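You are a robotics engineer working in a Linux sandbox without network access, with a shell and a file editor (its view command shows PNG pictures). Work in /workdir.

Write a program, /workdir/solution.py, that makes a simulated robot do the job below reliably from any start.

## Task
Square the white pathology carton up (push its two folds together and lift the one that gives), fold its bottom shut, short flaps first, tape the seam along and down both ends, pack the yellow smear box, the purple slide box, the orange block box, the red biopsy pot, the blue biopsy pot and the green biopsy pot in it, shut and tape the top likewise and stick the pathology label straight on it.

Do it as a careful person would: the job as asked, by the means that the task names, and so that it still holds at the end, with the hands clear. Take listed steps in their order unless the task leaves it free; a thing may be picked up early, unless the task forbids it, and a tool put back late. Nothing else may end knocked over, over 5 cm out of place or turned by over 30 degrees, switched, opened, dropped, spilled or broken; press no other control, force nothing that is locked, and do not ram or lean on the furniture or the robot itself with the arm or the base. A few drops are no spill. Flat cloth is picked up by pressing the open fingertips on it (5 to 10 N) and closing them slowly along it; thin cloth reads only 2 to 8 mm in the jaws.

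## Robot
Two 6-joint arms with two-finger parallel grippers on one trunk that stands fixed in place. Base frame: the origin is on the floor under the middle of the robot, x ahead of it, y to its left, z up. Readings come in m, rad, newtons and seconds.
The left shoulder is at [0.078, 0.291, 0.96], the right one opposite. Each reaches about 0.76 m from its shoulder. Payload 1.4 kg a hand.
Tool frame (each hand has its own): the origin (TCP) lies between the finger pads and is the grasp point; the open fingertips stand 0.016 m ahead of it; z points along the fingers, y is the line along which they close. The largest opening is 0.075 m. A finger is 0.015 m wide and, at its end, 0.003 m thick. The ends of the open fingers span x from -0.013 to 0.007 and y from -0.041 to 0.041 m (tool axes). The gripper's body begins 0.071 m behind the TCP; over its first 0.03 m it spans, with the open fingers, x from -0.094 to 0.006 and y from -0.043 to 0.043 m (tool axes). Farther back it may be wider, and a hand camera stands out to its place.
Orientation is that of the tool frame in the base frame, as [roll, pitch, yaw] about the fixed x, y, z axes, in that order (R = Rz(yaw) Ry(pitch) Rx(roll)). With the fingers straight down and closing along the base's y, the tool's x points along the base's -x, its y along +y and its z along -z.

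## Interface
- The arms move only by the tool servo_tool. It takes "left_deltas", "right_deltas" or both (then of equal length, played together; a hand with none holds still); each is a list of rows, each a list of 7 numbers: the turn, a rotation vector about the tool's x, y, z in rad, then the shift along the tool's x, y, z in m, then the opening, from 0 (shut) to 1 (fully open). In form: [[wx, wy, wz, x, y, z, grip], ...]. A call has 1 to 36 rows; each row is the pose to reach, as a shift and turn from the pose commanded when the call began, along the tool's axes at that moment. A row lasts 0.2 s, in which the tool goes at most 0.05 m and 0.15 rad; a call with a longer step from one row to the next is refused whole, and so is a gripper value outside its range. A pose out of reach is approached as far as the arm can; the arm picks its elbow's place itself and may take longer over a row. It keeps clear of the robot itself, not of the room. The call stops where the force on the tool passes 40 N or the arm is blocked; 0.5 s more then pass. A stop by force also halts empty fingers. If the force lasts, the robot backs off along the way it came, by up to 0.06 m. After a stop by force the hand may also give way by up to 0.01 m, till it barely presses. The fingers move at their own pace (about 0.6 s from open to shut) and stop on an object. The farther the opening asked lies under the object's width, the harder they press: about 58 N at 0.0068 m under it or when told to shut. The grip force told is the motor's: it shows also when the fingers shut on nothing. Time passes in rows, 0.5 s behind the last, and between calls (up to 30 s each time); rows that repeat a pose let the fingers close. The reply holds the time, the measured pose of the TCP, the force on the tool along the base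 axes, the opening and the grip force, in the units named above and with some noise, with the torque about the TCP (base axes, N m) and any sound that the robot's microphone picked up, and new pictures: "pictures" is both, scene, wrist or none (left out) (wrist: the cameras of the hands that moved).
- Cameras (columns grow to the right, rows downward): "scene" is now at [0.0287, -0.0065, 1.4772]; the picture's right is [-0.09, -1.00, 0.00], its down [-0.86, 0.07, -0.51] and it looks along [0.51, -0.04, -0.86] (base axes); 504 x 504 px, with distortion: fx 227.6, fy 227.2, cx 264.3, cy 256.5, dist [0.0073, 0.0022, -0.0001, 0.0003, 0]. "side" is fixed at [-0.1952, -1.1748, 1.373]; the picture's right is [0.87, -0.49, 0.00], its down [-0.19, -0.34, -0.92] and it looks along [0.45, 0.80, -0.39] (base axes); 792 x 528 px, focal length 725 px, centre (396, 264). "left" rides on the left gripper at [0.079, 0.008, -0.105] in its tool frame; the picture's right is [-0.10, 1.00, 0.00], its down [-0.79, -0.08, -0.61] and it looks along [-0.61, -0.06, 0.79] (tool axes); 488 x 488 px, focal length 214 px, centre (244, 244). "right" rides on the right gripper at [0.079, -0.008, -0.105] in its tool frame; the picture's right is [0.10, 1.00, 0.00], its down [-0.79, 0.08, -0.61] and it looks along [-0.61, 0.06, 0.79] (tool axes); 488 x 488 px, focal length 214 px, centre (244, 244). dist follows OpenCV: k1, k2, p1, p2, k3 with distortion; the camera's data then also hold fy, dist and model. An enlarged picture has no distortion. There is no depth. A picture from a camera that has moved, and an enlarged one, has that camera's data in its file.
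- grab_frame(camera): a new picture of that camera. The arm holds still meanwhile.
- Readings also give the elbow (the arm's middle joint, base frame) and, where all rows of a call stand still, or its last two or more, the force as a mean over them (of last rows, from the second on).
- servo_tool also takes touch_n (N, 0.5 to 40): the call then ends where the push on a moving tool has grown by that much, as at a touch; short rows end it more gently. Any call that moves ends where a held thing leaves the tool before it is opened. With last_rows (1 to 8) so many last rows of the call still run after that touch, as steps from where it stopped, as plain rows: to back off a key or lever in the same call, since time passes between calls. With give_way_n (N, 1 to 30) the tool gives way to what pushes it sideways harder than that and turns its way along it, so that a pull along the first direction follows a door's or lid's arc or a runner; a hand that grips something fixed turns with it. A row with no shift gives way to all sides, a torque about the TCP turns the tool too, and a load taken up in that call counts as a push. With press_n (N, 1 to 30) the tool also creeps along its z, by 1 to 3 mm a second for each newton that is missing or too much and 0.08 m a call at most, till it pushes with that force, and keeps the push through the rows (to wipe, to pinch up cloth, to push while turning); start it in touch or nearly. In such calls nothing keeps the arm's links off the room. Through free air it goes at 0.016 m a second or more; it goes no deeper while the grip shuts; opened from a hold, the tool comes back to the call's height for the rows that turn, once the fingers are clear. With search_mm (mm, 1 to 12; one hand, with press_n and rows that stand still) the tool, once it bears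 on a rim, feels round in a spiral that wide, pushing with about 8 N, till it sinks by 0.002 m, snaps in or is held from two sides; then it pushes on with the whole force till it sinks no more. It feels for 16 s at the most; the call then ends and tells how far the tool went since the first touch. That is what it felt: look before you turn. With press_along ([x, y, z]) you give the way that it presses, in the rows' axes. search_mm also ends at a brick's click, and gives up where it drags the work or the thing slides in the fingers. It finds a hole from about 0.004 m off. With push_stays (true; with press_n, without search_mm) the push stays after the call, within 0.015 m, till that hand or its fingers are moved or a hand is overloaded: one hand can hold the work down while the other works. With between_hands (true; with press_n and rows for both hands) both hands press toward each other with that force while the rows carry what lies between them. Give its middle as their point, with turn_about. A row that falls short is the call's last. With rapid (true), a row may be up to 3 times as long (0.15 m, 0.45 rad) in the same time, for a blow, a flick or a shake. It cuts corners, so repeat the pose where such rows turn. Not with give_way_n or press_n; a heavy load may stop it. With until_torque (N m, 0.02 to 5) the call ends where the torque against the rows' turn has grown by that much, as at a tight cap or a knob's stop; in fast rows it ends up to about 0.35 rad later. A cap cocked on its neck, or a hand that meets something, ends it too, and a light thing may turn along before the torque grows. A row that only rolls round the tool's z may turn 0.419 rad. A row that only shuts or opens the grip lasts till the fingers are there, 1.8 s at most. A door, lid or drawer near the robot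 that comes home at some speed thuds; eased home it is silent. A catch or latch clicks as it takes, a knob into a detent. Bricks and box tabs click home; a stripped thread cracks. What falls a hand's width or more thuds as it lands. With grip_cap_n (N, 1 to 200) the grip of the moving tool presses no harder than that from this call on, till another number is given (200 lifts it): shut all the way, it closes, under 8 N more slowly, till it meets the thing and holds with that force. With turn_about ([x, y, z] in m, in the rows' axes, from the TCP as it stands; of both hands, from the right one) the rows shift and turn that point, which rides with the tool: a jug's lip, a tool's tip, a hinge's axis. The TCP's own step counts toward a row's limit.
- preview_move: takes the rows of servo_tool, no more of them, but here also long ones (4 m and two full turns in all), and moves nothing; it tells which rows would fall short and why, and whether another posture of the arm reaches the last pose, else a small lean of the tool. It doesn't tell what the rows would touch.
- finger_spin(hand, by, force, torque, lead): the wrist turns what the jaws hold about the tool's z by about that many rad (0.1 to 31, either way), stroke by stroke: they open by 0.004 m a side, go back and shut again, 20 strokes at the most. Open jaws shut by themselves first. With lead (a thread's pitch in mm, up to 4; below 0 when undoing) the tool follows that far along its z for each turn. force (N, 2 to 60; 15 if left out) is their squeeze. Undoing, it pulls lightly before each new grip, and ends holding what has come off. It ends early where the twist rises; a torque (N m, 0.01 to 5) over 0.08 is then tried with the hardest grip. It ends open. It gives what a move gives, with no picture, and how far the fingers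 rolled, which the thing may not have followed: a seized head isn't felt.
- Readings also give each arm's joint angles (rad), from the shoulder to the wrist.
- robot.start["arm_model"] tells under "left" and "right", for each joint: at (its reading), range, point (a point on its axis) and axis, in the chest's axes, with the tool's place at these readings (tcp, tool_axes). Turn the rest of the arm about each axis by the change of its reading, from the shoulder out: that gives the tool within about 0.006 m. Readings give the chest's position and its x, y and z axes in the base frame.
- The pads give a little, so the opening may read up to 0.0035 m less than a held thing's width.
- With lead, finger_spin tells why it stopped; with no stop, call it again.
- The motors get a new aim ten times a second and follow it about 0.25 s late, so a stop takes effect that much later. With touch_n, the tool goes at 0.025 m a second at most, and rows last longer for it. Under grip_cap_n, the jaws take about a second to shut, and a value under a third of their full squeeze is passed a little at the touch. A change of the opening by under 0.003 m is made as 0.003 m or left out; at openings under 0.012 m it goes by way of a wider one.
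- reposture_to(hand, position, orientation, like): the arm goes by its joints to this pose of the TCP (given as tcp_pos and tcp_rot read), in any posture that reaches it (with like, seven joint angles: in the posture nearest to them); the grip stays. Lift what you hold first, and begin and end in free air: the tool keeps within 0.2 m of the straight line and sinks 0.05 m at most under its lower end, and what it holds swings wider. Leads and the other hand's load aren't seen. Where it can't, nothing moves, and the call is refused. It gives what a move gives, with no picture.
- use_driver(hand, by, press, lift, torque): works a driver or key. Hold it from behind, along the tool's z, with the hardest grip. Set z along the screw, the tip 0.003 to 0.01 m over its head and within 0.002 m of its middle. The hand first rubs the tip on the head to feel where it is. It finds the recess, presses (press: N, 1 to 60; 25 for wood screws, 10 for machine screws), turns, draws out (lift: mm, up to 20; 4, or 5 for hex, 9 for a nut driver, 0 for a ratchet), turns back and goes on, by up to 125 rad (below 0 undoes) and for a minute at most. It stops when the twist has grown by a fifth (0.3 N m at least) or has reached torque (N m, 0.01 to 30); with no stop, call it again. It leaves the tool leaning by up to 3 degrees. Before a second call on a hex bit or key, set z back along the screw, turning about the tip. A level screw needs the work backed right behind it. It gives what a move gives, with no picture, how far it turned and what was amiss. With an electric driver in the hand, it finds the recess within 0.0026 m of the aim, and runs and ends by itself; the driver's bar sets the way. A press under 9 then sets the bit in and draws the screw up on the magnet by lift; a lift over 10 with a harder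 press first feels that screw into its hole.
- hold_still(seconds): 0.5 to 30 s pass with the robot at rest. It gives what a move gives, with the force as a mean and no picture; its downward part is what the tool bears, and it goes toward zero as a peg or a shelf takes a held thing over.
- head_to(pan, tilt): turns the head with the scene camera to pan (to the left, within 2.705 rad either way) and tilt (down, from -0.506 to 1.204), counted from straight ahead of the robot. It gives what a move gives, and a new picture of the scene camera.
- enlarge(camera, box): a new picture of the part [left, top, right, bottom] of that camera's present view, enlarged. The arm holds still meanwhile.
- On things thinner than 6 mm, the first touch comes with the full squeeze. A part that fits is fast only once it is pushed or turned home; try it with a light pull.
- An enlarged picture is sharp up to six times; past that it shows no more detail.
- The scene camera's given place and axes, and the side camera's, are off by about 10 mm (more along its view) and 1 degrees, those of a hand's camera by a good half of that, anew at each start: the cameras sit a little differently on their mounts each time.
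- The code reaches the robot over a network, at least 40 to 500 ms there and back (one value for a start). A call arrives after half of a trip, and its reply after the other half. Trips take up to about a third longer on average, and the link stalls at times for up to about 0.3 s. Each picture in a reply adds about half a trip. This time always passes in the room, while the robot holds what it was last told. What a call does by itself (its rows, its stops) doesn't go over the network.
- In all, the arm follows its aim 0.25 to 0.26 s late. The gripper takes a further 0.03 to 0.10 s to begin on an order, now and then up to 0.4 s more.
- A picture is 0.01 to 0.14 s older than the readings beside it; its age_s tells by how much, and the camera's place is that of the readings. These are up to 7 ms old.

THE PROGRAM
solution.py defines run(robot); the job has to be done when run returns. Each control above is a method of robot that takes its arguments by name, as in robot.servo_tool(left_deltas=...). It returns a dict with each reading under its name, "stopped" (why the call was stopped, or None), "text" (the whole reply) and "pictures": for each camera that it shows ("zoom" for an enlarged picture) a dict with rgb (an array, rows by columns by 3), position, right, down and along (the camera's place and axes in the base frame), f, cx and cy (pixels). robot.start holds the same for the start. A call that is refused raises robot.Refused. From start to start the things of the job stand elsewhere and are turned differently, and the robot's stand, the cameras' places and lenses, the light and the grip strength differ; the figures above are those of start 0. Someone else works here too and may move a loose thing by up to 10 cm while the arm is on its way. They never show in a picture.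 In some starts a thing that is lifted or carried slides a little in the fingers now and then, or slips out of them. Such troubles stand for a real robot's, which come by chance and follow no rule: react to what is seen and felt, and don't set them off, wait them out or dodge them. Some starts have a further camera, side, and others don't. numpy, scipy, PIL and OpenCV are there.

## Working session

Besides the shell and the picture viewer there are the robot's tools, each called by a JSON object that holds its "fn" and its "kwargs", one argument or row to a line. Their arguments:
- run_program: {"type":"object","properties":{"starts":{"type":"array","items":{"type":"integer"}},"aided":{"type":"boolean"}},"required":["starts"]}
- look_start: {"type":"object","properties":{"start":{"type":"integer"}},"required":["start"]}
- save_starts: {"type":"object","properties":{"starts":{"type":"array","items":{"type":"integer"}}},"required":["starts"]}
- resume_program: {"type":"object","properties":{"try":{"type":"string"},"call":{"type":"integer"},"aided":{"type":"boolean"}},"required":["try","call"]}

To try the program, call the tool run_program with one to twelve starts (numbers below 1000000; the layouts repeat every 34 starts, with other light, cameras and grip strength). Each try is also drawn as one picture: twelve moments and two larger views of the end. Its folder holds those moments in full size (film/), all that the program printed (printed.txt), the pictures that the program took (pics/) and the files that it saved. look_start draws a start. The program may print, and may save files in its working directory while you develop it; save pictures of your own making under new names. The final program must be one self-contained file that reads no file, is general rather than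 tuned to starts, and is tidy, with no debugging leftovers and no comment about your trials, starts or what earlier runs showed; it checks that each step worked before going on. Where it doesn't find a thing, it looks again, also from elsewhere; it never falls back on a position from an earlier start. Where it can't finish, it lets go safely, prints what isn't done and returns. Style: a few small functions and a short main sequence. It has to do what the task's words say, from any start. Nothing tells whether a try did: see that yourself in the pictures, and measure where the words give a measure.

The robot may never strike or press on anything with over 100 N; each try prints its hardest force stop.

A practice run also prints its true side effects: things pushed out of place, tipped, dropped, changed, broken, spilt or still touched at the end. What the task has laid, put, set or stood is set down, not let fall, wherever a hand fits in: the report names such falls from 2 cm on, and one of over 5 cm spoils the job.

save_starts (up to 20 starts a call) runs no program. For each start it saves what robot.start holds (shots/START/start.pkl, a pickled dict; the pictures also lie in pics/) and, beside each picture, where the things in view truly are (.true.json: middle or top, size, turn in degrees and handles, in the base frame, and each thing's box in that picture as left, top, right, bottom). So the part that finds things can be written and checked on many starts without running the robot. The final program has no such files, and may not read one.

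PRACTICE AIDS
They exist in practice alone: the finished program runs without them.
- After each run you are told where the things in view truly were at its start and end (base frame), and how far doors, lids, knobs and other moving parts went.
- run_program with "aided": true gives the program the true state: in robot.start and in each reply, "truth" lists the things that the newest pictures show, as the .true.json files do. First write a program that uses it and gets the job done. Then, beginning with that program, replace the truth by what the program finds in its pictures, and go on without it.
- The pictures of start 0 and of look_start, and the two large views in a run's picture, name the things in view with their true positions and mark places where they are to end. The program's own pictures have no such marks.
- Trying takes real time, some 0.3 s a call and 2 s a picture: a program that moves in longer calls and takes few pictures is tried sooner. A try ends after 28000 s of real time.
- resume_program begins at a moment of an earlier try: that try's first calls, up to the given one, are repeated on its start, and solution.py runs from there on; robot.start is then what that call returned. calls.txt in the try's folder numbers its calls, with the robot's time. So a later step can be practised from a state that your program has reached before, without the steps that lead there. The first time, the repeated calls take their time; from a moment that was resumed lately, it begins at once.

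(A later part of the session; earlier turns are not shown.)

```bash
cd /workdir && sed -n 1,250p src/b_scene.py
```

```text
# ---------------------------------------------------------------- the things

NO_PANELS = np.zeros((0, 4, 3))
FAR, LEFT, NEAR, RIGHT = range(4)
UPTURNED, UPRIGHT, LYING = TABLE + 0.177, TABLE + 0.1025, TABLE + 0.153
ITEMS = {'yellow smear box': (50, (0.08, 0.04, 0.022)), 'purple slide box': (270, (0.082, 0.034, 0.03)),
         'orange block box': (23, (0.062, 0.046, 0.034)), 'red biopsy pot': (0, (0.042, 0.042, 0.042)),
         'blue biopsy pot': (218, (0.042, 0.042, 0.042)), 'green biopsy pot': (138, (0.042, 0.042, 0.042))}


class Pose:
    """A place with level axes U and V, turned by angle."""

    def __init__(self, centre, angle, height):
        self.top, self.angle = np.r_[centre[:2], height], angle
        self.axes = yawed(angle)
        self.U, self.V, _ = self.axes.T

    @property
    def values(self):
        return np.r_[self.top[:2], self.angle]

    def at(self, u, v, z):
        return self.top + self.axes @ (u, v, z)

    def moved(self, u, v, z=0, angle=0):
        return Pose(self.at(u, v, 0), self.angle + angle, self.top[2] + z)

    def raised(self, height):
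        return Pose(self.top, self.angle, height)

    def off(self, other):
        return np.linalg.norm(self.top - other.top) + 0.002 * abs(wrap(self.angle - other.angle))

    def block(self, u, v, low, high):
        return self.at(0, 0, (low + high) / 2), self.axes, np.array([u, v, (high - low) / 2])

    def spread(self, points):
        return self.top + np.asarray(points) @ self.axes.T


def grid(*lines):
    return np.stack(np.meshgrid(*lines), -1).reshape(-1, len(lines))


def patch(u, v, z=0):
    return grid(np.linspace(-u, u, 9), np.linspace(-v, v, 9), [z])


def poses_spread(places, points):
    """The points as they lie for each of many places (x, y, angle)."""
    return places[:, None] * [1, 1, 0] + points @ turn(np.radians(-places[:, 2:]) * Z)


def placed(values, height, segments, panels=NO_PANELS):
    pose = Pose(values, values[2], height)
    return pose.spread(segments), pose.spread(panels)


def cuboid(top, height):
    return np.array([top] + [[a, b, b - height * Z, a - height * Z] for a, b in outline(top)])


def flat_wire(values):
    """The upper flaps of the flat carton: U runs from its bottom flaps to its top flaps, V along its walls."""
    flaps = [[(0.054 * s, v, 0.0125), (0.1265 * s, v, 0.0125), (0.1265 * s, w, z), (0.054 * s, w, z)]
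             for s in (-1, 1) for v, w, z in ((0.038, 0.183, 0.0075), (0.032, -0.183, 0.0125))]
    return placed(values, TABLE, np.vstack([outline(flap)[:3] for flap in flaps]))


def finger_wire():
    """The open fingers' outline as their own camera sees it, in the tool's axes."""
    inner = [(-0.04, 0.0388, -0.0245), (-0.0108, 0.0388, 0.016), (0.005, 0.0388, 0.016)]
    outer = [(0.005, 0.0409, 0.016), (0.006, 0.045, -0.0115), (0.006, 0.0525, -0.03)]
    finger = np.vstack([outline(inner)[:2], outline(outer)[:2]])
    return np.vstack([finger, finger * [1, -1, 1]]), NO_PANELS


def carton_wire(values, height):
    """The squared carton, from its rim's middle (its upper wall's when it lies, open end to the robot), skew and four flap angles."""
    skew, flaps = values[3], values[4:]
    rim = rectangle((0, 0, 0), 0.0765 * np.array([cosd(skew), sind(skew), 0]), (0, 0.1115, 0))[[1, 2, 3, 0]]
    drop = (0.177 if height == LYING else height - TABLE) * Z
    panels = []
    for a, b, angle in zip(rim, np.roll(rim, -1, 0), flaps):
        run = unit(b - a)
        out = 0.076 * (cosd(angle) * Z + sind(angle) * np.cross(Z, run))
        panels += [[a + 0.003 * run, a + 0.003 * run + out, b - 0.003 * run + out, b - 0.003 * run], [a, a - drop, b - drop, b]]
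    panels = np.array(panels)
    if height == LYING:
        panels = (panels - rim[:2].mean(0) + 0.0505 * Z) @ turn([0, np.pi / 2, 0]) + 0.0765 * (cosd(skew) - 1) * Z
    return placed(values, height, outline(*panels), panels)


def item_wire(values, size):
    top = rectangle((0, 0, 0), (size[0] / 2, 0, 0), (0, size[1] / 2, 0))
    if size[0] == size[1]:
        rings = [circle(-z * Z, r, count=16) for z, r in ((0, 0.021), (0.011, 0.021), (0.042, 0.0195))]
        inside = [rectangle(-0.021 * Z, 0.0205 * yawed(a)[0], 0.021 * Z) for a in (0, 45, 90, 135)]
        return placed(values * [1, 1, 0], TABLE + 0.004 + size[2], outline(*rings), inside)
    return placed(values, TABLE + 0.004 + size[2], outline(*cuboid(top, size[2])), cuboid(top, size[2]))


def gun_wire(values):
    """The tape gun, from the middle of its handle: U points to the roller, and the roll is on the side of V."""
    rings = [circle(np.array([0.128, 0.026, 0.028]), r) for r in (0.054, 0.037)] + [circle(np.array([0.235, -0.034, 0.028]), 0.012, count=8)]
    return placed(values, TABLE + 0.029, outline(rectangle((0.007, 0, 0.013), (0.0645, 0, 0), (0, 0.0105, 0)), *rings))


def held_gun_wire():
    """The tape gun from any side, in its own axes: the roll, its hub, the handle and the tape that runs to the roller."""
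    roll, handle = circle(np.array([0.128, 0.026, 0]), 0.055, count=20), rectangle((0.007, 0, 0), (0.0645, 0, 0), (0, 0.0105, 0))
    sides = np.array([[a - z * Z, b - z * Z, b + z * Z, a + z * Z] for ring, z in ((roll, 0.024), (handle, 0.014)) for a, b in outline(ring)])
    tape = rectangle((0.18, -0.037, 0), (0.05, -0.009, 0), 0.024 * Z)
    hub = circle(np.array([0.128, 0.026, 0.025]), 0.037)
    return np.vstack([outline(roll - 0.024 * Z, roll + 0.024 * Z, hub, *sides[-4:]), outline(tape)[::2]]), sides


def label_wire(values):
    """The label, whose free end points against U, and its feeder."""
    label, feeder = rectangle((0, 0, 0), (0.057, 0, 0), (0, 0.038, 0)), cuboid(rectangle((0.029, 0, -0.0015), (0.054, 0, 0), (0, 0.0585, 0)), 0.072)
    sides = outline(*feeder[1:]).reshape(4, 4, 2, 3)[:, 1:3].reshape(-1, 2, 3)
    return placed(values, TABLE + 0.075, np.vstack([outline(label), outline(feeder[0])[:3], sides]), np.vstack([[label], feeder]))


def hued(rgb, hue, within=14, least=0.42):
    h, s, v = np.moveaxis(cv2.cvtColor(rgb.reshape(1, -1, 3) / 255, cv2.COLOR_RGB2HSV).reshape(rgb.shape), -1, 0)
    return (np.abs(wrap(h - hue)) < within) & (s > least) & (v > 0.18)


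def pale(rgb):
    """Pixels of the carton's colour."""
    return (rgb.min(-1) > 0.84 * rgb.max(-1)) & (rgb[..., 0] > 0.94 * rgb[..., 1]) & (rgb.max(-1) > 95)


class Scene:
    """What the head camera shows, and where the things were last seen."""
    CELL = 0.004
    GRID = np.stack(np.meshgrid(np.arange(0.1, 1.0, CELL), np.arange(-0.85, 0.85, CELL), [0], indexing='ij'), -1)[:, :, 0]

    def __init__(self, bot):
        self.bot = bot
        self.mounts, self.gains = ({camera: np.full(size, value) for camera in ('scene', *HANDS)} for size, value in ((6, 0.0), (3, 1.0)))
        self.box = self.gun = self.label = None
        self.items = {}

    def view(self, picture, camera='scene', carrier=BASE):
        blind = np.vstack([np.column_stack(arm.body(arm.q)) + [0, 0, 0, 0.004 if h == camera else 0.01] for h, arm in self.bot.arm.items()])
        return View(dict(picture, rgb=picture['rgb'] * self.gains[camera]), self.mounts[camera], blind, carrier)

    def hand_view(self, h):
        arm = self.bot.arm[h]
        view = self.view(self.bot.call('grab_frame', camera=h)['pictures'][h], h, arm.reading)
        view.place(self.mounts[h], (arm.pos, arm.rot))
        return view

    def look(self, point, size, pan=None):
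        """An enlarged picture of so many metres round a point."""
        way = np.asarray(point) - [0, 0, 1.48]
        tilt = min(1.2, np.arctan2(-way[2], np.hypot(*way[:2]) - 0.03))
        whole = self.view(self.bot.call('head_to', pan=float(np.radians(bearing(way)) if pan is None else pan), tilt=float(tilt))['pictures']['scene'])
        half = min(size / 2 / whole.pixel_size(point), len(whole.rgb) / 2 - 1)
        middle = np.clip(whole.project(np.array(point)), half, len(whole.rgb) - half)
        box = np.r_[middle - half, middle + half].astype(int).tolist()
        return self.view(self.bot.call('enlarge', camera='scene', box=box)['pictures']['zoom'])

    def plan(self, view, z):
        """The picture as seen from above, for things of this height."""
        return view.sample(view.rgb, view.project(self.GRID + z * Z), cv2.BORDER_CONSTANT)

    def cells(self, points):
        return np.round((points[..., :2] - self.GRID[0, 0, :2]) / self.CELL).astype(np.int32)

    def depth(self, mask):
        """How deep each cell lies in the mask."""
        inner, outer = (cv2.distanceTransform(m.astype(np.uint8), cv2.DIST_L2, 5) for m in (mask > 0, mask == 0))
        return self.CELL * (inner - outer)

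    def room(self, points, firm, avoid):
        """How far the points keep from what stands on the table and from the blocks to avoid; the firm ones also from its edge."""
        i, j = np.moveaxis(np.clip(self.cells(points), 0, np.array(self.free.shape) - 1), -1, 0)
        gaps = [self.free[i, j], self.inside[i, j] + np.where(firm, 0.035, 1), *(distance(points, block) for block in avoid)]
        return np.min(gaps, axis=(0, -1))

    def lack(self, places, u, v):
        """For places (x, y, angle) of a rectangle on the table, how much room is wanting."""
        points = poses_spread(places, patch(u, v, TABLE + 0.025))
        gun = [self.bot.things[name] for name in ('gun', 'handle') if name in self.bot.things]
        return (0.035 - self.room(points, (np.abs(patch(1, 1)[:, 1]) < 0.6), gun)).clip(0)

    def spot(self, wanted, u, v, swing=0):
        """The pose next to the wanted one that has room for a rectangle."""
        line = np.arange(-0.15, 0.151, 0.01)
        offsets = grid(line, line, np.arange(-swing, swing + 1, 5))
        cost = 12 * ((offsets * [1.3, 1, 0.0025]) ** 2).sum(1) + 8 * self.lack(wanted.values + offsets, u, v)
        values = wanted.values + offsets[cost.argmin()]
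        return Pose(values, values[2], wanted.top[2])

    def calibrate(self):
        """Find how the head camera sits on its mount from the outline of the robot's own platform, and its colour cast."""
        views = [self.look([0.1, y, 0.85], 0.9, pan) for y, pan in ((0.25, 1.3), (-0.25, -1.3), (0, 0))]

        def platform(mount):
            for view in views:
                view.place(mount)
            return outline(rectangle((0.0426, 0, 0.854), (0.1216, 0, 0), (0, 0.4354, 0))), NO_PANELS

        self.mounts['scene'], seen, found = fit(platform, np.zeros(6), [0.02] * 3 + [0.03] * 3, views, (24, 16, 10, 6, 3, 3))
        if found.sum() < 0.5 * seen.sum():
            raise Trouble('the head camera cannot be calibrated')
        middle = self.plan(views[-1], TABLE)[70:150, 100:320]
        self.gains['scene'] = np.array([137, 168, 157]) / np.median(middle[hued(middle, 145, 45, 0.09)], 0)

    def lookouts(self, h, flat):
        """Tool poses of all kinds from which a hand's camera sees the flat carton."""
        arm, chance, postures = self.bot.arm[h], np.random.default_rng(0), []
        for yaw, pitch, tilt, far in chance.uniform((-100, -5, -35, 0.24), (100, 55, 35, 0.34), (300, 4)):
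            R = lean(*yawed(yaw).T[:2], pitch, tilt)
            q = arm.chain.solve(flat.top - R @ (far * np.array([-0.4, 0, 0.92]) + [0.079, 0, -0.105]), R)
            if q is not None and arm.chain.slack(q) > 0.1 and self.bot.clearance(h, q, 1) > 0.04:
                postures.append(q)
        chosen = postures[:1]
        while len(chosen) < 8:
            chosen.append(max(postures, key=lambda q: np.linalg.norm(chosen - q, axis=1).min()))
        return [arm.chain.pose(q) for q in sorted(chosen, key=lambda q: q[5])]

    def calibrate_hand(self, h):
        """Find the offsets of an arm's joints from its camera's pictures of the flat carton and of its own fingers."""
        arm = self.bot.arm[h]
        for _ in range(3):
            flat, shots = self.box, []
            for p, R in self.lookouts(h, flat):
                self.bot.travel(h, p, R, 1)
                shots.append((self.hand_view(h), arm.q))
            self.bot.park()
            bare, values = copy.copy(shots[0][0]), np.zeros(9)
            bare.blind = beads()

            def fingers(shift):
                bare.place(np.r_[shift, values[6:]])
                return finger_wire()

            def carton(values):
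                for view, q in shots:
                    view.place(np.r_[shift, values[6:]], arm.told.pose(q + values[:6]))
                return flat_wire(flat.values)

            for _ in range(2):
```

```bash
cd /workdir && sed -n 250,480p src/b_scene.py
```

```text
            for _ in range(2):
                shift = fit(fingers, np.zeros(3), [0.005] * 3, [bare], (16, 10, 6, 4, 3))[0]
                values, seen, found = fit(carton, np.zeros(9), [0.03] * 6 + [0.008] * 3, [view for view, _ in shots], (24, 16, 10, 6, 4, 3))
            dev('hand', h, shots, shift, values, found.sum() / seen.sum())
            if self.find_flat().off(flat) < 0.006 and found.sum() > 0.55 * seen.sum():
                arm.correct(values[:6])
                self.mounts[h] = np.r_[shift, values[6:]]
                white = np.median(bare.rgb[bare.rgb.sum(-1) > np.percentile(bare.rgb.sum(-1), 97)], 0)
                self.gains[h] = white.mean() / white
                return
        raise Trouble(f'the {h} arm cannot be calibrated')

    def patches(self, mask, size):
        """The middles of the patches on the table that fill a square of this size best."""
        fill = cv2.blur((mask & self.table).astype(np.float32), (round(size / self.CELL) | 1,) * 2)
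        fill = cv2.GaussianBlur(fill, (0, 0), 1.5)
        for _ in range(3):
            middle = self.GRID.reshape(-1, 3)[fill.argmax()]
            if fill.max() > 0.15:
                yield middle[:2]
            fill[np.linalg.norm(self.GRID - middle, axis=-1) < size + 0.03] = 0

    def close_up(self, h, wire, pose):
        """A thing's pose as this arm has it, from the hand's own camera; None if it is not there."""
        view = self.hand_view(h)

        def raised(values):
            return [part + values[3] * Z for part in wire(values[:3])]

        fits = [fit(raised, view.search(raised, np.r_[pose.values, up], 0.016, 3), [0.008, 0.008, 3, 0.008], [view], (9, 6, 4, 3)) for up in (-0.008, 0, 0.008)]
        values, seen, found = max(fits, key=lambda result: 2 * result[2].sum() - result[1].sum())
        dev('fit', 'close', view, raised, values, seen, found)
        if found.sum() > 0.72 * (seen.sum() + 4) and abs(values[3]) < 0.022:
            return Pose(values, values[2], pose.top[2] + values[3])

    def locate(self, name, wire, size, last, hints, proves, spread=()):
        """Fit a wire model where the thing was last; else at the hints from a wide picture, then again with the hands aside."""
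        def guesses():
            if last is not None:
                yield last
            for pan in (0, -0.5, 0.5):
                view = self.look([0.45, 0, TABLE], 1.6, pan)
                for hint in hints(view):
                    yield view.search(wire, *hint)
                self.bot.park()

        for guess in guesses():
            view = self.look(wire(guess)[0].mean((0, 1)), size)
            values, seen, found = fit(wire, view.search(wire, guess, 0.028, 9), [0.01, 0.01, 4, *spread], [view], (7, 4, 3))
            dev("fit", name, view, wire, values, seen, found)
            values = proves(view, values, found.sum() / (seen.sum() + 4))
            if values is not None:
                return values
        raise Trouble(f'the {name} is not seen')

    def find_flat(self):
        def hints(view):
            plan = self.plan(view, TABLE)
            return [(np.r_[p, 0], 0.06, 90) for p in self.patches(pale(plan) & (plan.max(-1) > 140) & self.near, 0.25)]

        def proves(view, values, share):
            ways = [values, values + [0, 0, 180]]
            slots = [view.sample(view.tone, view.project(flat_wire(way)[0][::3].reshape(2, 4, 3).mean(1))).sum() for way in ways]
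            return ways[np.argmin(slots)] if share > 0.65 else None

        values = self.locate('flat carton', flat_wire, 0.55, self.box and self.box.values, hints, proves)
        return self.expect_box(Pose(values, wrap(values[2]), TABLE))

    def find_box(self, *doubtful):
        """The squared carton, with its skew and the angles of its flaps; the doubtful flaps are looked for at every angle."""
        height = self.box.top[2]
        guess = np.r_[self.box.values, self.skew, self.flaps]

        def wire(values):
            return carton_wire(values, height)

        def proves(view, values, share):
            for k in 4 + np.array(doubtful if share > 0.6 else range(-1, 4), int):
                tried, part = (np.arange(-36, 37, 2), slice(None)) if k == 3 else (np.arange(-18, 110, 3), slice(8 * k - 32, 8 * k - 29))
                scores = [view.support(*wire(np.r_[values[:k], a, values[k + 1:]]), part) for a in tried]
                values[k] = tried[np.argmax((np.array(scores) + 3) * (1 + (k > 3) * np.exp(-((tried - guess[k]) / 12) ** 2)))]
            values, seen, found = fit(wire, values, [0.005, 0.005, 2, 2, 3, 3, 3, 3], [view], (4, 3))
            dev("fit", "carton2", view, wire, values, seen, found)
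            return values if found.sum() > 0.6 * (seen.sum() + 10) else None

        values = self.locate('carton', wire, 0.46, guess, lambda view: [(guess, 0.13, 45)], proves, (3, 6, 6, 6, 6))
        return self.expect_box(Pose(values, values[2], height), values[3], values[4:])

    def box_close_up(self, h):
        return self.close_up(h, lambda values: carton_wire(np.r_[values, self.skew, self.flaps], self.box.top[2]), self.box)

    def expect_box(self, box, skew=0, flaps=(0, 0, 0, 0)):
        self.box, self.skew, self.flaps = box, skew, np.array(flaps, float)
        standing = 0.08, 0.113, -0.18, 0.004 + 0.076 * cosd(min(flaps))
        self.bot.things['carton'] = box.block(*{TABLE: (0.127, 0.186, 0, 0.012), LYING: (0.127, 0.113, -0.16, 0.003)}.get(box.top[2], standing))
        return box

    def expect_flap(self, flap, angle):
        self.flaps[flap] = angle
        self.expect_box(self.box, self.skew, self.flaps)

    def find_gun(self):
        def hints(view):
            hubs = self.patches(hued(self.plan(view, TABLE + 0.057), 0), 0.06)
            return [(np.r_[hub - (yawed(a) @ [0.128, 0.026, 0])[:2], a], 0.05, 24) for hub in list(hubs)[:1]
                    for a in [max(range(-180, 180, 6), key=lambda a: self.coloured(view, Pose(hub, a, TABLE + 0.04).moved(-0.12, -0.026), 0.06, 0.008, 0))]]

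        def proves(view, values, share):
            return values if share > 0.6 and self.coloured(view, Pose(values, values[2], TABLE + 0.042), 0.05, 0.006, 0) > 0.4 else None

        values = self.locate('tape gun', gun_wire, 0.42, self.gun and self.gun.values, hints, proves)
        return self.expect_gun(Pose(values, values[2], TABLE + 0.029))

    def sight_gun(self, place, axes):
        """Where the middle of the held gun's handle is in the tool's axes, and how the gun's axes lie in them."""
        arm = self.bot.arm['right']

        def hold(values):
            lie = axes.T @ turn(values[3:])
            return axes.T @ values[:3] - place * lie[:, 0], lie

        def wire(values):
            middle, lie = hold(values)
            return [arm.pos + (middle + part @ lie.T) @ arm.rot.T for part in held_gun_wire()]

        view = self.look(wire(np.zeros(6))[0].mean((0, 1)), 0.4)
        fits = [fit(wire, (0, 0, 0, 0, droop, 0), [0.005, 0.002, 0.003, 0.015, 0.06, 0.02], [view], (14, 9, 6, 4, 3)) for droop in (0, 0.07, 0.14, 0.21)]
        values, seen, found = max(fits, key=lambda result: result[2].sum())
        dev('fit', 'held', view, wire, values, seen, found)
        if found.sum() < 0.5 * (seen.sum() + 4):
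            raise Trouble('the tape gun is not in the hand')
        return hold(values)

    def expect_gun(self, gun):
        self.gun = gun
        self.bot.things['gun'] = gun.moved(0.16, 0.016).block(0.088, 0.063, -0.03, 0.03)
        self.bot.things['handle'] = gun.block(0.07, 0.011, -0.03, 0.015)
        return gun

    def find_label(self):
        def hints(view):
            return [(np.r_[p, 0], 0.08, 180) for p in self.patches(self.plan(view, TABLE + 0.06).max(-1) < 80, 0.15)]

        values = self.locate('label', label_wire, 0.42, self.label and self.label.values, hints, lambda view, values, share: values if share > 0.65 else None)
        return self.expect_label(Pose(values, values[2], TABLE + 0.075))

    def sight_label(self, tip, along, slope):
        """By how much the label in the hand is shifted and turned from hanging straight from the tip at this slope."""
        axes = frame(cosd(slope) * along - sind(slope) * Z, np.cross(Z, along))
        side = np.array([(0.038, up, ahead) for ahead, up in ((-0.015, -0.0015), (0.023, 0.002), (0.061, 0.002), (0.099, 0))])
        rim = outline(np.vstack([side, side[::-1] * [-1, 1, 1]]))

        def wire(values):
            return tip + values[:3] + rim @ (turn(values[3:]) @ axes).T, NO_PANELS

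        view = self.look(tip + 0.04 * axes[:, 2], 0.3)
        fits = [fit(wire, np.r_[shift, 0, 0, 0], [0.006] * 3 + [0.05] * 3, [view], (14, 9, 6, 4, 3)) for shift in grid(*[[-0.007, 0, 0.007]] * 2, [0])]
        values, seen, found = max(fits, key=lambda result: result[2].sum())
        dev('fit', 'held', view, wire, values, seen, found)
        if found.sum() < 0.7 * (seen.sum() + 4):
            raise Trouble('the label is not in the hand')
        return values[:3], values[3:]

    def find_stuck_label(self):
        box = self.find_box()
        guess = box.moved(-0.034, 0, 0.0025, 90)

        def wire(values):
            return placed(values, guess.top[2], outline(rectangle((0, 0, 0), (0.057, 0, 0), (0, 0.038, 0))))

        values = self.locate('stuck label', wire, 0.25, guess.values, lambda view: [], lambda view, values, share: values if share > 0.6 else None)
        return Pose(values, values[2], guess.top[2])

    def expect_label(self, label):
        self.label, self.bot.things['feeder'] = label, label.moved(0.025, 0).block(0.06, 0.06, -0.075, 0)
        return label

    def find_item(self, name):
        hue, size = ITEMS[name]
        top, last = TABLE + 0.004 + size[2], self.items.get(name)

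        def hints(view):
            mask = hued(self.plan(view, top), hue, 11 + hue / 20, 0.35 if hue in (0, 138) else 0.2) & self.near
            mask &= distance(self.GRID + top * Z, self.gun.moved(0.09, 0.016).block(0.155, 0.063, -1, 1)) > 0.02
            return [(np.r_[p, 0], 0.024, 90 * (size[0] > size[1])) for p in self.patches(mask, size[1] + 0.01)]

        def proves(view, values, share):
            return values if share > 0.52 and self.coloured(view, Pose(values, values[2], top), 0.45 * size[0], 0.45 * size[1], hue) > 0.25 else None

        values = self.locate(name, lambda values: item_wire(values, size), 0.36, last and last.values, hints, proves)
        return self.expect_item(name, Pose(values, values[2] * (size[0] > size[1]), top))

    def expect_item(self, name, item):
        size = ITEMS[name][1]
        self.items[name], self.bot.things[name] = item, item.block(size[0] / 2, size[1] / 2, -size[2], 0)
        return item

    def coloured(self, view, pose, u, v, hue):
        """How much of what shows of a level rectangle has this hue."""
        points = pose.spread(patch(u, v))
        seen = view.shows(points)
        return hued(view.sample(view.rgb, view.project(points)), hue, 11 + hue / 20, 0.35 if hue in (0, 138) else 0.12)[seen].sum() / (seen.sum() + 4)

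    def survey(self):
        """Find the table, the things of the job, and what else stands on it."""
        view = self.look([0.45, 0, TABLE], 1.8, 0)
        plan = self.plan(view, TABLE)
        green = cv2.morphologyEx((hued(plan, 155, 28, 0.1) & ~hued(plan, 155, 28, 0.4)).astype(np.uint8), cv2.MORPH_OPEN, np.ones((3, 3)))
        parts = cv2.connectedComponents(green)[1]
        green = (parts == 1 + np.bincount(parts.ravel())[1:].argmax()).astype(np.uint8)
        self.table = cv2.fillConvexPoly(np.zeros_like(green), cv2.convexHull(cv2.findNonZero(green)), 1) > 0
        self.near = self.GRID[..., 0] < 0.72
        self.find_flat()
        self.home = self.find_gun()
        self.find_label()
        for name in ITEMS:
            self.find_item(name)
        for name in ('carton', 'gun', 'handle'):
            centre, axes, half = self.bot.things[name]
            corners = centre + (np.array(list(np.ndindex(2, 2, 2))) * 2 - 1) * (half + 0.012) @ axes.T
            cv2.fillConvexPoly(green, cv2.convexHull(self.cells(view.on_level(view.project(corners), TABLE))[:, ::-1].copy()), 1)
        self.free = self.depth(cv2.morphologyEx(green, cv2.MORPH_CLOSE, np.ones((3, 3))) | ~self.table)
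        self.inside = self.depth(self.table)
```

```bash
cd /workdir && cat src/d_tape.py src/e_pack.py src/f_label.py
```

```text
# ---------------------------------------------------------------- the tape

GRIPPED = np.diag([1., -1, -1])
DOWN = np.diag([-1., 1, -1])
ROLLER = np.array([0.2345, -0.034, 0])


def gun_shape(place, axes):
    """Spheres that cover the tape gun, for a tool that is at place on its handle with these axes."""
    roll = [((0.126 + 0.04 * cosd(a), 0.025 + 0.04 * sind(a), z) for z in (-0.015, 0.015)) for a in range(0, 360, 45)]
    shape = beads(((-0.05, 0, 0), (0.07, 0, 0), 0.015), ((0.2345, -0.034, -0.016), (0.2345, -0.034, 0.016), 0.013),
                  ((0.07, 0, -0.023), (0.23, -0.03, -0.023), 0.006), *[(*ends, 0.014) for ends in roll])
    return np.column_stack([(shape[:, :3] - [place, 0, 0]) @ axes, shape[:, 3]])


def on_handle(gun, place, axes, up=0):
    """The right hand's pose on the handle of the lying gun."""
    return gun.at(place, 0, up), gun.axes @ axes


def take_gun(bot, scene, place, axes):
    arm = bot.arm['right']
    arm.tip = np.zeros(3)
    gun = approach(bot, scene.find_gun, lambda gun: {'right': (*on_handle(gun, place, axes, 0.05), 0.9)}, lambda: scene.close_up('right', gun_wire, scene.gun))
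    bot.go('right', *on_handle(gun, place, axes), speed=0.06)
    bot.settle('right')
    bot.go('right', grip=0, rest=4, grip_cap_n=200)
    del bot.things['gun'], bot.things['handle']
    arm.take(4.1, np.array([0.117 - place, 0.01, 0]) @ axes, gun_shape(place, axes))
    bot.go('right', *on_handle(gun, place, axes, 0.035), speed=0.08)


def lay_gun(bot, scene, place, axes, gun):
    arm = bot.arm['right']
    arm.tip = np.zeros(3)
    p, R = on_handle(gun, place, axes)
    bot.travel('right', p + 0.035 * Z, R, speed=0.15)
    bot.settle('right')
    bot.go('right', p + 0.003 * Z, speed=0.05)
    arm.drop()
    bot.move({'right': [(p,), (p,), (p, R, 0.8), (p,), (p,), (p + 0.06 * Z,)]})
    scene.expect_gun(gun)


def gun_rest(bot, scene):
    """A free place where the hand can take the gun either way round."""
    arm = bot.arm['right']
    radius, facing, roll = grid(np.arange(0.24, 0.45, 0.02), np.arange(-90, 50, 3), [-104, -90, -76, 76, 90, 104]).T
    places = np.column_stack([arm.chain.points[0, :2] + radius[:, None] * np.column_stack([cosd(facing), sind(facing)]), facing + roll])
    points = np.vstack([patch(0.06, 0.055) + [0.13, 0.025, 0], patch(0.04, 0.025) + [0.21, -0.025, 0], patch(0.06, 0.025)]) + (TABLE + 0.025) * Z
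    work = [scene.spot(pose, 0.0765, 0.1115).block(0.085, 0.125, 0, 1) for pose in (FOLDING, TAPING)]
    room = scene.room(poses_spread(places, points), np.arange(len(points)) < 81, [scene.box.block(0.08, 0.115, -1, 1), *work])
    cost = 10 * (0.045 - room).clip(0) + 0.2 * np.linalg.norm(places[:, :2] - scene.home.top[:2], axis=1)
    for values in places[cost.argsort()[:300]]:
        gun = Pose(values, values[2], TABLE + 0.029)
        postures = [arm.chain.solve(*on_handle(gun, 0.035, axes, up)) for axes in (DOWN, GRIPPED) for up in (0, 0.06)]
        if all(q is not None and arm.chain.slack(q) > 0.08 and bot.clearance('right', q, 0.9, ('table', 'gun', 'handle')) > 0.015 for q in postures):
            dev('rest', gun.values, room[(places == values).all(1)][0])
            return gun
    raise Trouble('there is no room to turn the tape gun')


def turn_gun(bot, scene):
    """Lay the gun so that the hand can take it the other way round, which the wrist needs for taping."""
    scene.rest = gun_rest(bot, scene)
    take_gun(bot, scene, 0.03, DOWN)
    lay_gun(bot, scene, 0.03, DOWN, scene.rest)


def return_gun(bot, scene):
    take_gun(bot, scene, 0.03, DOWN)
    lay_gun(bot, scene, 0.03, DOWN, scene.home)


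def roll_along(bot, stops, into, force, drag=NO_PUSH):
    """Roll the tape on along a face through the stops (p, R), at the depth that is felt."""
    arm = bot.arm['right']
    for p, R in stops:
        bot.go('right', p + into * ((arm.goal - p) @ into), R, push=force * into + drag, speed=0.04, rest=0)
        arm.learn(into)
        dev('roll', arm.at - p)
        if abs((arm.goal - p) @ into) > 0.03:
            raise Trouble('the roller lost the carton')


def tape(bot, scene):
    """Run one strip up the right end, along the seam and down the left end, and cut it."""
    left, right = bot.arm['left'], bot.arm['right']
    bot.park('right')
    box = hold_shut(bot, scene)
    take_gun(bot, scene, 0.05, GRIPPED)
    U, V = box.U, box.V
    right.tip, lie = GRIPPED @ (ROLLER - [0.05, 0, 0]), GRIPPED

    def gun(tilt):
        return turn(np.radians(np.interp(tilt, [38, 55], [0, 7])) * V) @ np.column_stack([-Z, -V, -U]) @ yawed(tilt) @ lie.T

    def at(v, z):
        return box.at(0, v, z)

    bot.travel('right', box.at(-0.1, -0.17, -0.01), gun(-25), speed=0.18)
    middle, lie = scene.sight_gun(0.05, GRIPPED)
    right.tip, lie = middle + lie @ ROLLER, GRIPPED @ turn(turn_of(GRIPPED @ lie) / 2)
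    dev('roller')
    bot.go('right', at(-0.155, -0.047), gun(-25), speed=0.1)
    bot.settle('right', tries=3)
    bot.go('right', at(-0.128, -0.05), speed=0.04)
    roll_along(bot, [(at(-0.125, z), gun(-25)) for z in (-0.05, -0.04, -0.03, -0.02, -0.01)], V, 7)
    p = right.goal
    bot.move({'right': [(p + 0.01 * Z, None, None, 4 * V), (p + 0.02 * Z, None, None, V), (p + 0.028 * Z + 0.008 * V, None, None, NO_PUSH),
                        (p + 0.025 * Z + 0.022 * V,)]}, speed=0.03)
    roll_along(bot, [(at(-0.098, 0.014), gun(-25))], -Z, 3)
    roll_along(bot, [(at(v, 0.014), gun(-25)) for v in (-0.096, -0.08, -0.06, -0.04, -0.02)], -Z, 8)
    askew = box.moved(0, 0, 0, -18)
    bot.move({'left': [(None, None, None, NO_PUSH), (left.goal + 0.025 * Z,), (box.at(0.063, 0.05, 0.03), lean(-askew.V, askew.U, 48, -40), 0),
                       (box.at(0.063, 0.05, 0.015),)]}, speed=0.08)
    bot.settle('left')
    bot.move({'left': [(box.at(0.063, 0.05, 0.003),), (None, None, None, -18 * Z)]}, speed=0.04)
    dev('beside')
    roll_along(bot, [(at(v, 0.014), gun(tilt)) for v, tilt in ((0, -20), (0.02, -10), (0.04, 0), (0.06, 15), (0.08, 28), (0.098, 38))], -Z, 8)
    p = right.goal
    steep = max(tilt for tilt in (46, 50, 54, 58, 62) if tilt == 46 or right.reaches((at(0.11, -0.065), gun(tilt)), (at(0.13, -0.02), gun(tilt))))
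    dev('say', 'steep', steep)
    bot.move({'right': [(p + 0.008 * V, None, None, -3 * Z), (p + 0.02 * V, None, None, NO_PUSH), (p + 0.036 * V - 0.006 * Z, gun(46))]}, speed=0.03)
    bot.track([{'right': (p + 0.034 * V - 0.032 * Z, gun(steep), None, NO_PUSH)}], speed=0.03, within=0.003, most=3)
    dev('roll', right.at - right.goal)
    dev('say', right.push, (p - box.top) @ box.axes)
    down = (right.goal - box.top)[2]
    bot.go('left', push=4 * V - 18 * Z)
    roll_along(bot, [(at(0.125, down), gun(steep))], -V, 2, -1.5 * Z)
    roll_along(bot, [(at(0.125, down - z), gun(steep)) for z in (0, 0.01, 0.02, 0.03, 0.04)], -V, 6, -1.5 * Z)
    dev('rolled')
    for tilt in (48, 40, 32, 24):
        bot.go('right', R=gun(tilt), push=-4 * V, spin=0.3)
        dev('cut', tilt)
        if bot.heard('snap'):
            break
    bot.move({'right': [(None, None, None, NO_PUSH), (right.goal + 0.02 * V, gun(42)), (right.goal + 0.02 * V + 0.1 * Z, gun(20))]}, speed=0.08)
    dev('taped')
    scene.expect_box(box, 0, [90] * 4)
    bot.move({'left': [(None, None, None, NO_PUSH), (left.goal + 0.04 * (Z + U),)]})
    bot.park('left')
    lay_gun(bot, scene, 0.05, GRIPPED, scene.rest)


# ---------------------------------------------------------------- the contents

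PAD = np.array([-0.005, 0, 0.004])
# For each thing: its place in the carton (u, v), the hand's pitch and tilt there, and how far ahead of its middle it is held.
BERTHS = {'yellow smear box': (0.034, -0.025, 11, 13, 0.029), 'purple slide box': (-0.034, -0.025, 11, -13, 0.029),
          'orange block box': (0.032, -0.074, 38, 13, 0), 'red biopsy pot': (-0.033, -0.072, 37, -12, 0),
          'blue biopsy pot': (0.033, -0.071, 36, 12, 0), 'green biopsy pot': (-0.033, -0.071, 36, -12, 0)}


def item_grasp(bot, item, name):
    """The left hand's pose on a thing, with room round the hand and as near as can be to the pitch that it will have in the carton."""
    arm, (length, width, _), (*_, pitch, _, ahead) = bot.arm['left'], ITEMS[name][1], BERTHS[name]
    found = []
    for angle, more in grid(np.arange(0, 360, 20 if length == width else 180), [-20, -10, 0, 10, 20, 27, 34]):
        way = Pose(item.top, angle + item.angle * (length > width), item.top[2])
        p, R = way.at(ahead, 0, -0.004), lean(way.U, way.V, pitch + more)
        postures = [arm.posture(p + up * Z, R) for up in (0, 0.06)]
        if all(q is not None for q in postures):
            room = bot.clearance('left', np.array(postures), (width + 0.022) / 0.075, (name, 'table')).min()
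            found.append((more ** 2 / 30000 - min(room, 0.015) - 0.05 * min(0.3, *map(arm.chain.slack, postures)), p, R))
    if not found:
        raise Trouble(f'the {name} is out of reach')
    dev('more', name, min(found, key=lambda grasp: grasp[0]))
    return min(found, key=lambda grasp: grasp[0])[1:]


def holds(arm, width):
    return abs(arm.width - width) < 0.006


def take_item(bot, scene, name):
    arm, size = bot.arm['left'], ITEMS[name][1]

    def over(item):
        p, R = item_grasp(bot, item, name)
        return {'left': (p + 0.05 * Z, R, (size[1] + 0.022) / 0.075)}

    arm.tip = PAD
    item = approach(bot, lambda: scene.find_item(name), over,
                    lambda: scene.close_up('left', lambda values: item_wire(values, size), scene.items[name]), scene.items[name])
    bot.go('left', arm.goal - 0.05 * Z, speed=0.06)
    bot.settle('left')
    bot.go('left', grip=0, rest=7, grip_cap_n=10)
    dev('peek', 'gripped', arm.at, 0.3)
    corners = item.spread(grid(*[[0.012 - s / 2, s / 2 - 0.012] for s in size[:2]], [0.012 - size[2]]))
    arm.take(0.4, NO_PUSH, np.column_stack([(corners - arm.p) @ arm.R, [0.013] * 4]))
    del bot.things[name]
    if not (holds(arm, size[1]) and bot.go('left', arm.goal + 0.06 * Z) and holds(arm, size[1])):
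        raise Trouble(f'the {name} is not in the hand')


def put_item(bot, scene, name):
    """Lower the held thing down the middle of the carton, lean it toward its place and set it down."""
    arm, (_, width, height), (u, v, pitch, tilt, _) = bot.arm['left'], ITEMS[name][1], BERTHS[name]
    low = (height - 0.004) * cosd(tilt) + width / 2 * sind(abs(tilt))

    def way_down(box):
        steps = [(0, -0.065, 0.24, 38, 0), (0, -0.065, 0.15, 38, 0), (0, min(v, -0.052), 0.1, max(pitch + 6, 33), 0),
                 (0.6 * u, min(v, -0.04), 0.056, max(pitch + 6, 27), 0.7 * tilt), (u, v, low, pitch, tilt)]
        return [(box.at(u, v, z - 0.096), lean(-box.V, box.U, pitch, tilt), None) for u, v, z, pitch, tilt in steps]

    way = way_down(approach(bot, scene.find_box, lambda box: {'left': way_down(box)[0]}, lambda: scene.box_close_up('left')))
    for part in (way[1:3], way[3:4]):
        bot.move({'left': part}, speed=0.08, spin=0.4)
        bot.settle('left', within=0.003, tries=1)
    bot.move({'left': way[4:]}, speed=0.04, spin=0.3)
    dev('peek', 'low', arm.at, 0.3, 'left')
    if not holds(arm, width):
        raise Trouble(f'the {name} has slipped out of the hand')
    arm.drop()
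    bot.go('left', grip=(width + 0.009) / 0.075, rest=4, grip_cap_n=200)
    bot.move({'left': [(arm.goal - 0.02 * arm.R[:, 2],), way[2], *way[1::-1]]}, speed=0.1)
    dev('peek', 'packed', arm.at, 0.3, 'left')
    dev('items')


def pack(bot, scene):
    """The hand reaches the middle and one end of the carton's floor, so the carton is turned half round for the last two things."""
    for name in ITEMS:
        if name == 'blue biopsy pot':
            shift_box(bot, scene, FOLDING.moved(0.02, 0, 0, 85))
            scene.expect_box(scene.box.moved(0, 0, 0, -180))
            shift_box(bot, scene, FOLDING.moved(0, 0, 0, -8), 'right')
            bot.park('right')
            dev('turned')
        take_item(bot, scene, name)
        put_item(bot, scene, name)
    bot.park()


# ---------------------------------------------------------------- the label

LABEL_U = -0.034


def label_grip(along, bend):
    """Tool frame that pinches the end of a label, from its left a little, and bends that end up."""
    ahead, up = cosd(bend) * along - sind(bend) * Z, sind(bend) * along + cosd(bend) * Z
    z = cosd(20) * ahead - sind(20) * np.cross(Z, along)
    return frame(z, np.cross(up, z))


def take_label(bot, scene):
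    """Pinch the label's free end, as flat as the arm can, and peel it off."""
    arm = bot.arm['right']

    def way_in(label):
        for bend in (40, 48, 56, 64, 72):
            R = label_grip(label.U, bend)
            p = label.at(0.014 * cosd(bend) + 0.018 * sind(bend) - 0.057, 0, 0.018 * cosd(bend) - 0.014 * sind(bend))
            way = [(p - back * R[:, 2] + up * Z, R, 0.8) for back, up in ((0.04, 0.03), (0.03, 0), (0, 0))]
            postures = [arm.posture(*pose[:2]) for pose in way + [(p + 0.13 * Z + 0.03 * label.U, R)]]
            if all(q is not None and arm.chain.slack(q) > 0.05 and bot.clearance('right', q, 0.8, ['feeder']) > 0.005 for q in postures):
                dev('say', 'bend', bend)
                return way
        raise Trouble('the label is out of reach')

    bot.park()
    arm.tip = TIP
    label = approach(bot, scene.find_label, lambda label: {'right': way_in(label)[0]}, lambda: scene.close_up('right', label_wire, scene.label))
    bot.move({'right': way_in(label)[1:]}, speed=0.05)
    bot.settle('right')
    dev('peek', 'at', arm.at, 0.16, 'side')
    bot.go('right', grip=0.35, grip_cap_n=200)
    bot.go('right', arm.goal + 0.012 * Z, grip=0, rest=5)
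    dev('peek', 'shut', arm.at, 0.16, 'side')
    bot.go('right', arm.goal + 0.118 * Z + 0.03 * label.U, speed=0.05)
    dev('peek', 'up', arm.at - 0.03 * Z, 0.2, 'side')
    arm.take(0, NO_PUSH, beads(*[(TIP + across, TIP + across + 0.1 * np.array([sind(20), 0, cosd(20)]), 0.015)
                                 for across in np.outer([-0.03, 0.03], [cosd(20), 0, -sind(20)])]))


def stick_label(bot, scene):
    """Set the label's far end on the near flap, lower the rest and draw the fingers out from under it."""
    arm = bot.arm['right']

    def laid(box, slope, up=0):
        return box.at(LABEL_U, 0.057 - 0.099 * cosd(slope), 0.004 + 0.099 * sind(slope) + up), label_grip(box.V, 45), 0

    box = approach(bot, scene.find_box, lambda box: {'right': laid(box, 52, 0.025)})
    arm.drop()
    shift, twist = scene.sight_label(arm.goal, box.V, 52)
    dev('say', shift, twist, str(bot.T['pathology label']))
    way = [(p - shift, turn(-twist) @ R) for p, R, _ in [laid(box, 52, 0.012)] + [laid(box, slope) for slope in (52, 40, 28, 16, 6)]]
    bot.move({'right': way[:1]}, speed=0.05)
    bot.settle('right', within=0.0015, tries=3)
    bot.move({'right': way[1:]}, speed=0.03)
    dev('peek', 'laid', box.top, 0.3, 'side')
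    bot.go('right', grip=0.25, rest=4)
    out = arm.goal - 0.035 * unit(arm.R[:, 2] * [1, 1, 0])
    bot.move({'right': [(out,), (out + 0.04 * Z,)]}, speed=0.04)
    bot.park()


def rub_label(bot, scene):
    """Press the label on in its middle, then rub it all over with the fingertips."""
    arm = bot.arm['left']
    arm.tip = TIP
    label = approach(bot, scene.find_stuck_label, lambda label: {'left': (label.at(0, 0, 0.03), lean(-label.U, -label.V, 30), 0)})
    bot.move({'left': [(label.at(0, 0, 0.002),), (None, None, None, -7 * Z)]}, speed=0.04)
    strokes = [(-0.05, 0), (0.05, 0)] + [(u * way, v) for v, way in ((0.026, 1), (0.009, -1), (-0.009, 1), (-0.026, -1)) for u in (0.05, -0.05)]
    bot.move({'left': [(label.at(u, v, 0.002),) for u, v in strokes]}, speed=0.04)
    dev('peek', 'rubbed', label.top, 0.3, 'side')
    bot.move({'left': [(None, None, None, NO_PUSH), (arm.goal + 0.05 * Z,)]}, speed=0.06)
    bot.park()
    if abs(wrap(scene.find_stuck_label().angle - scene.box.angle - 90)) > 5:
        raise Trouble('the label is not straight')
    dev('say', str(bot.T['pathology label']))
```

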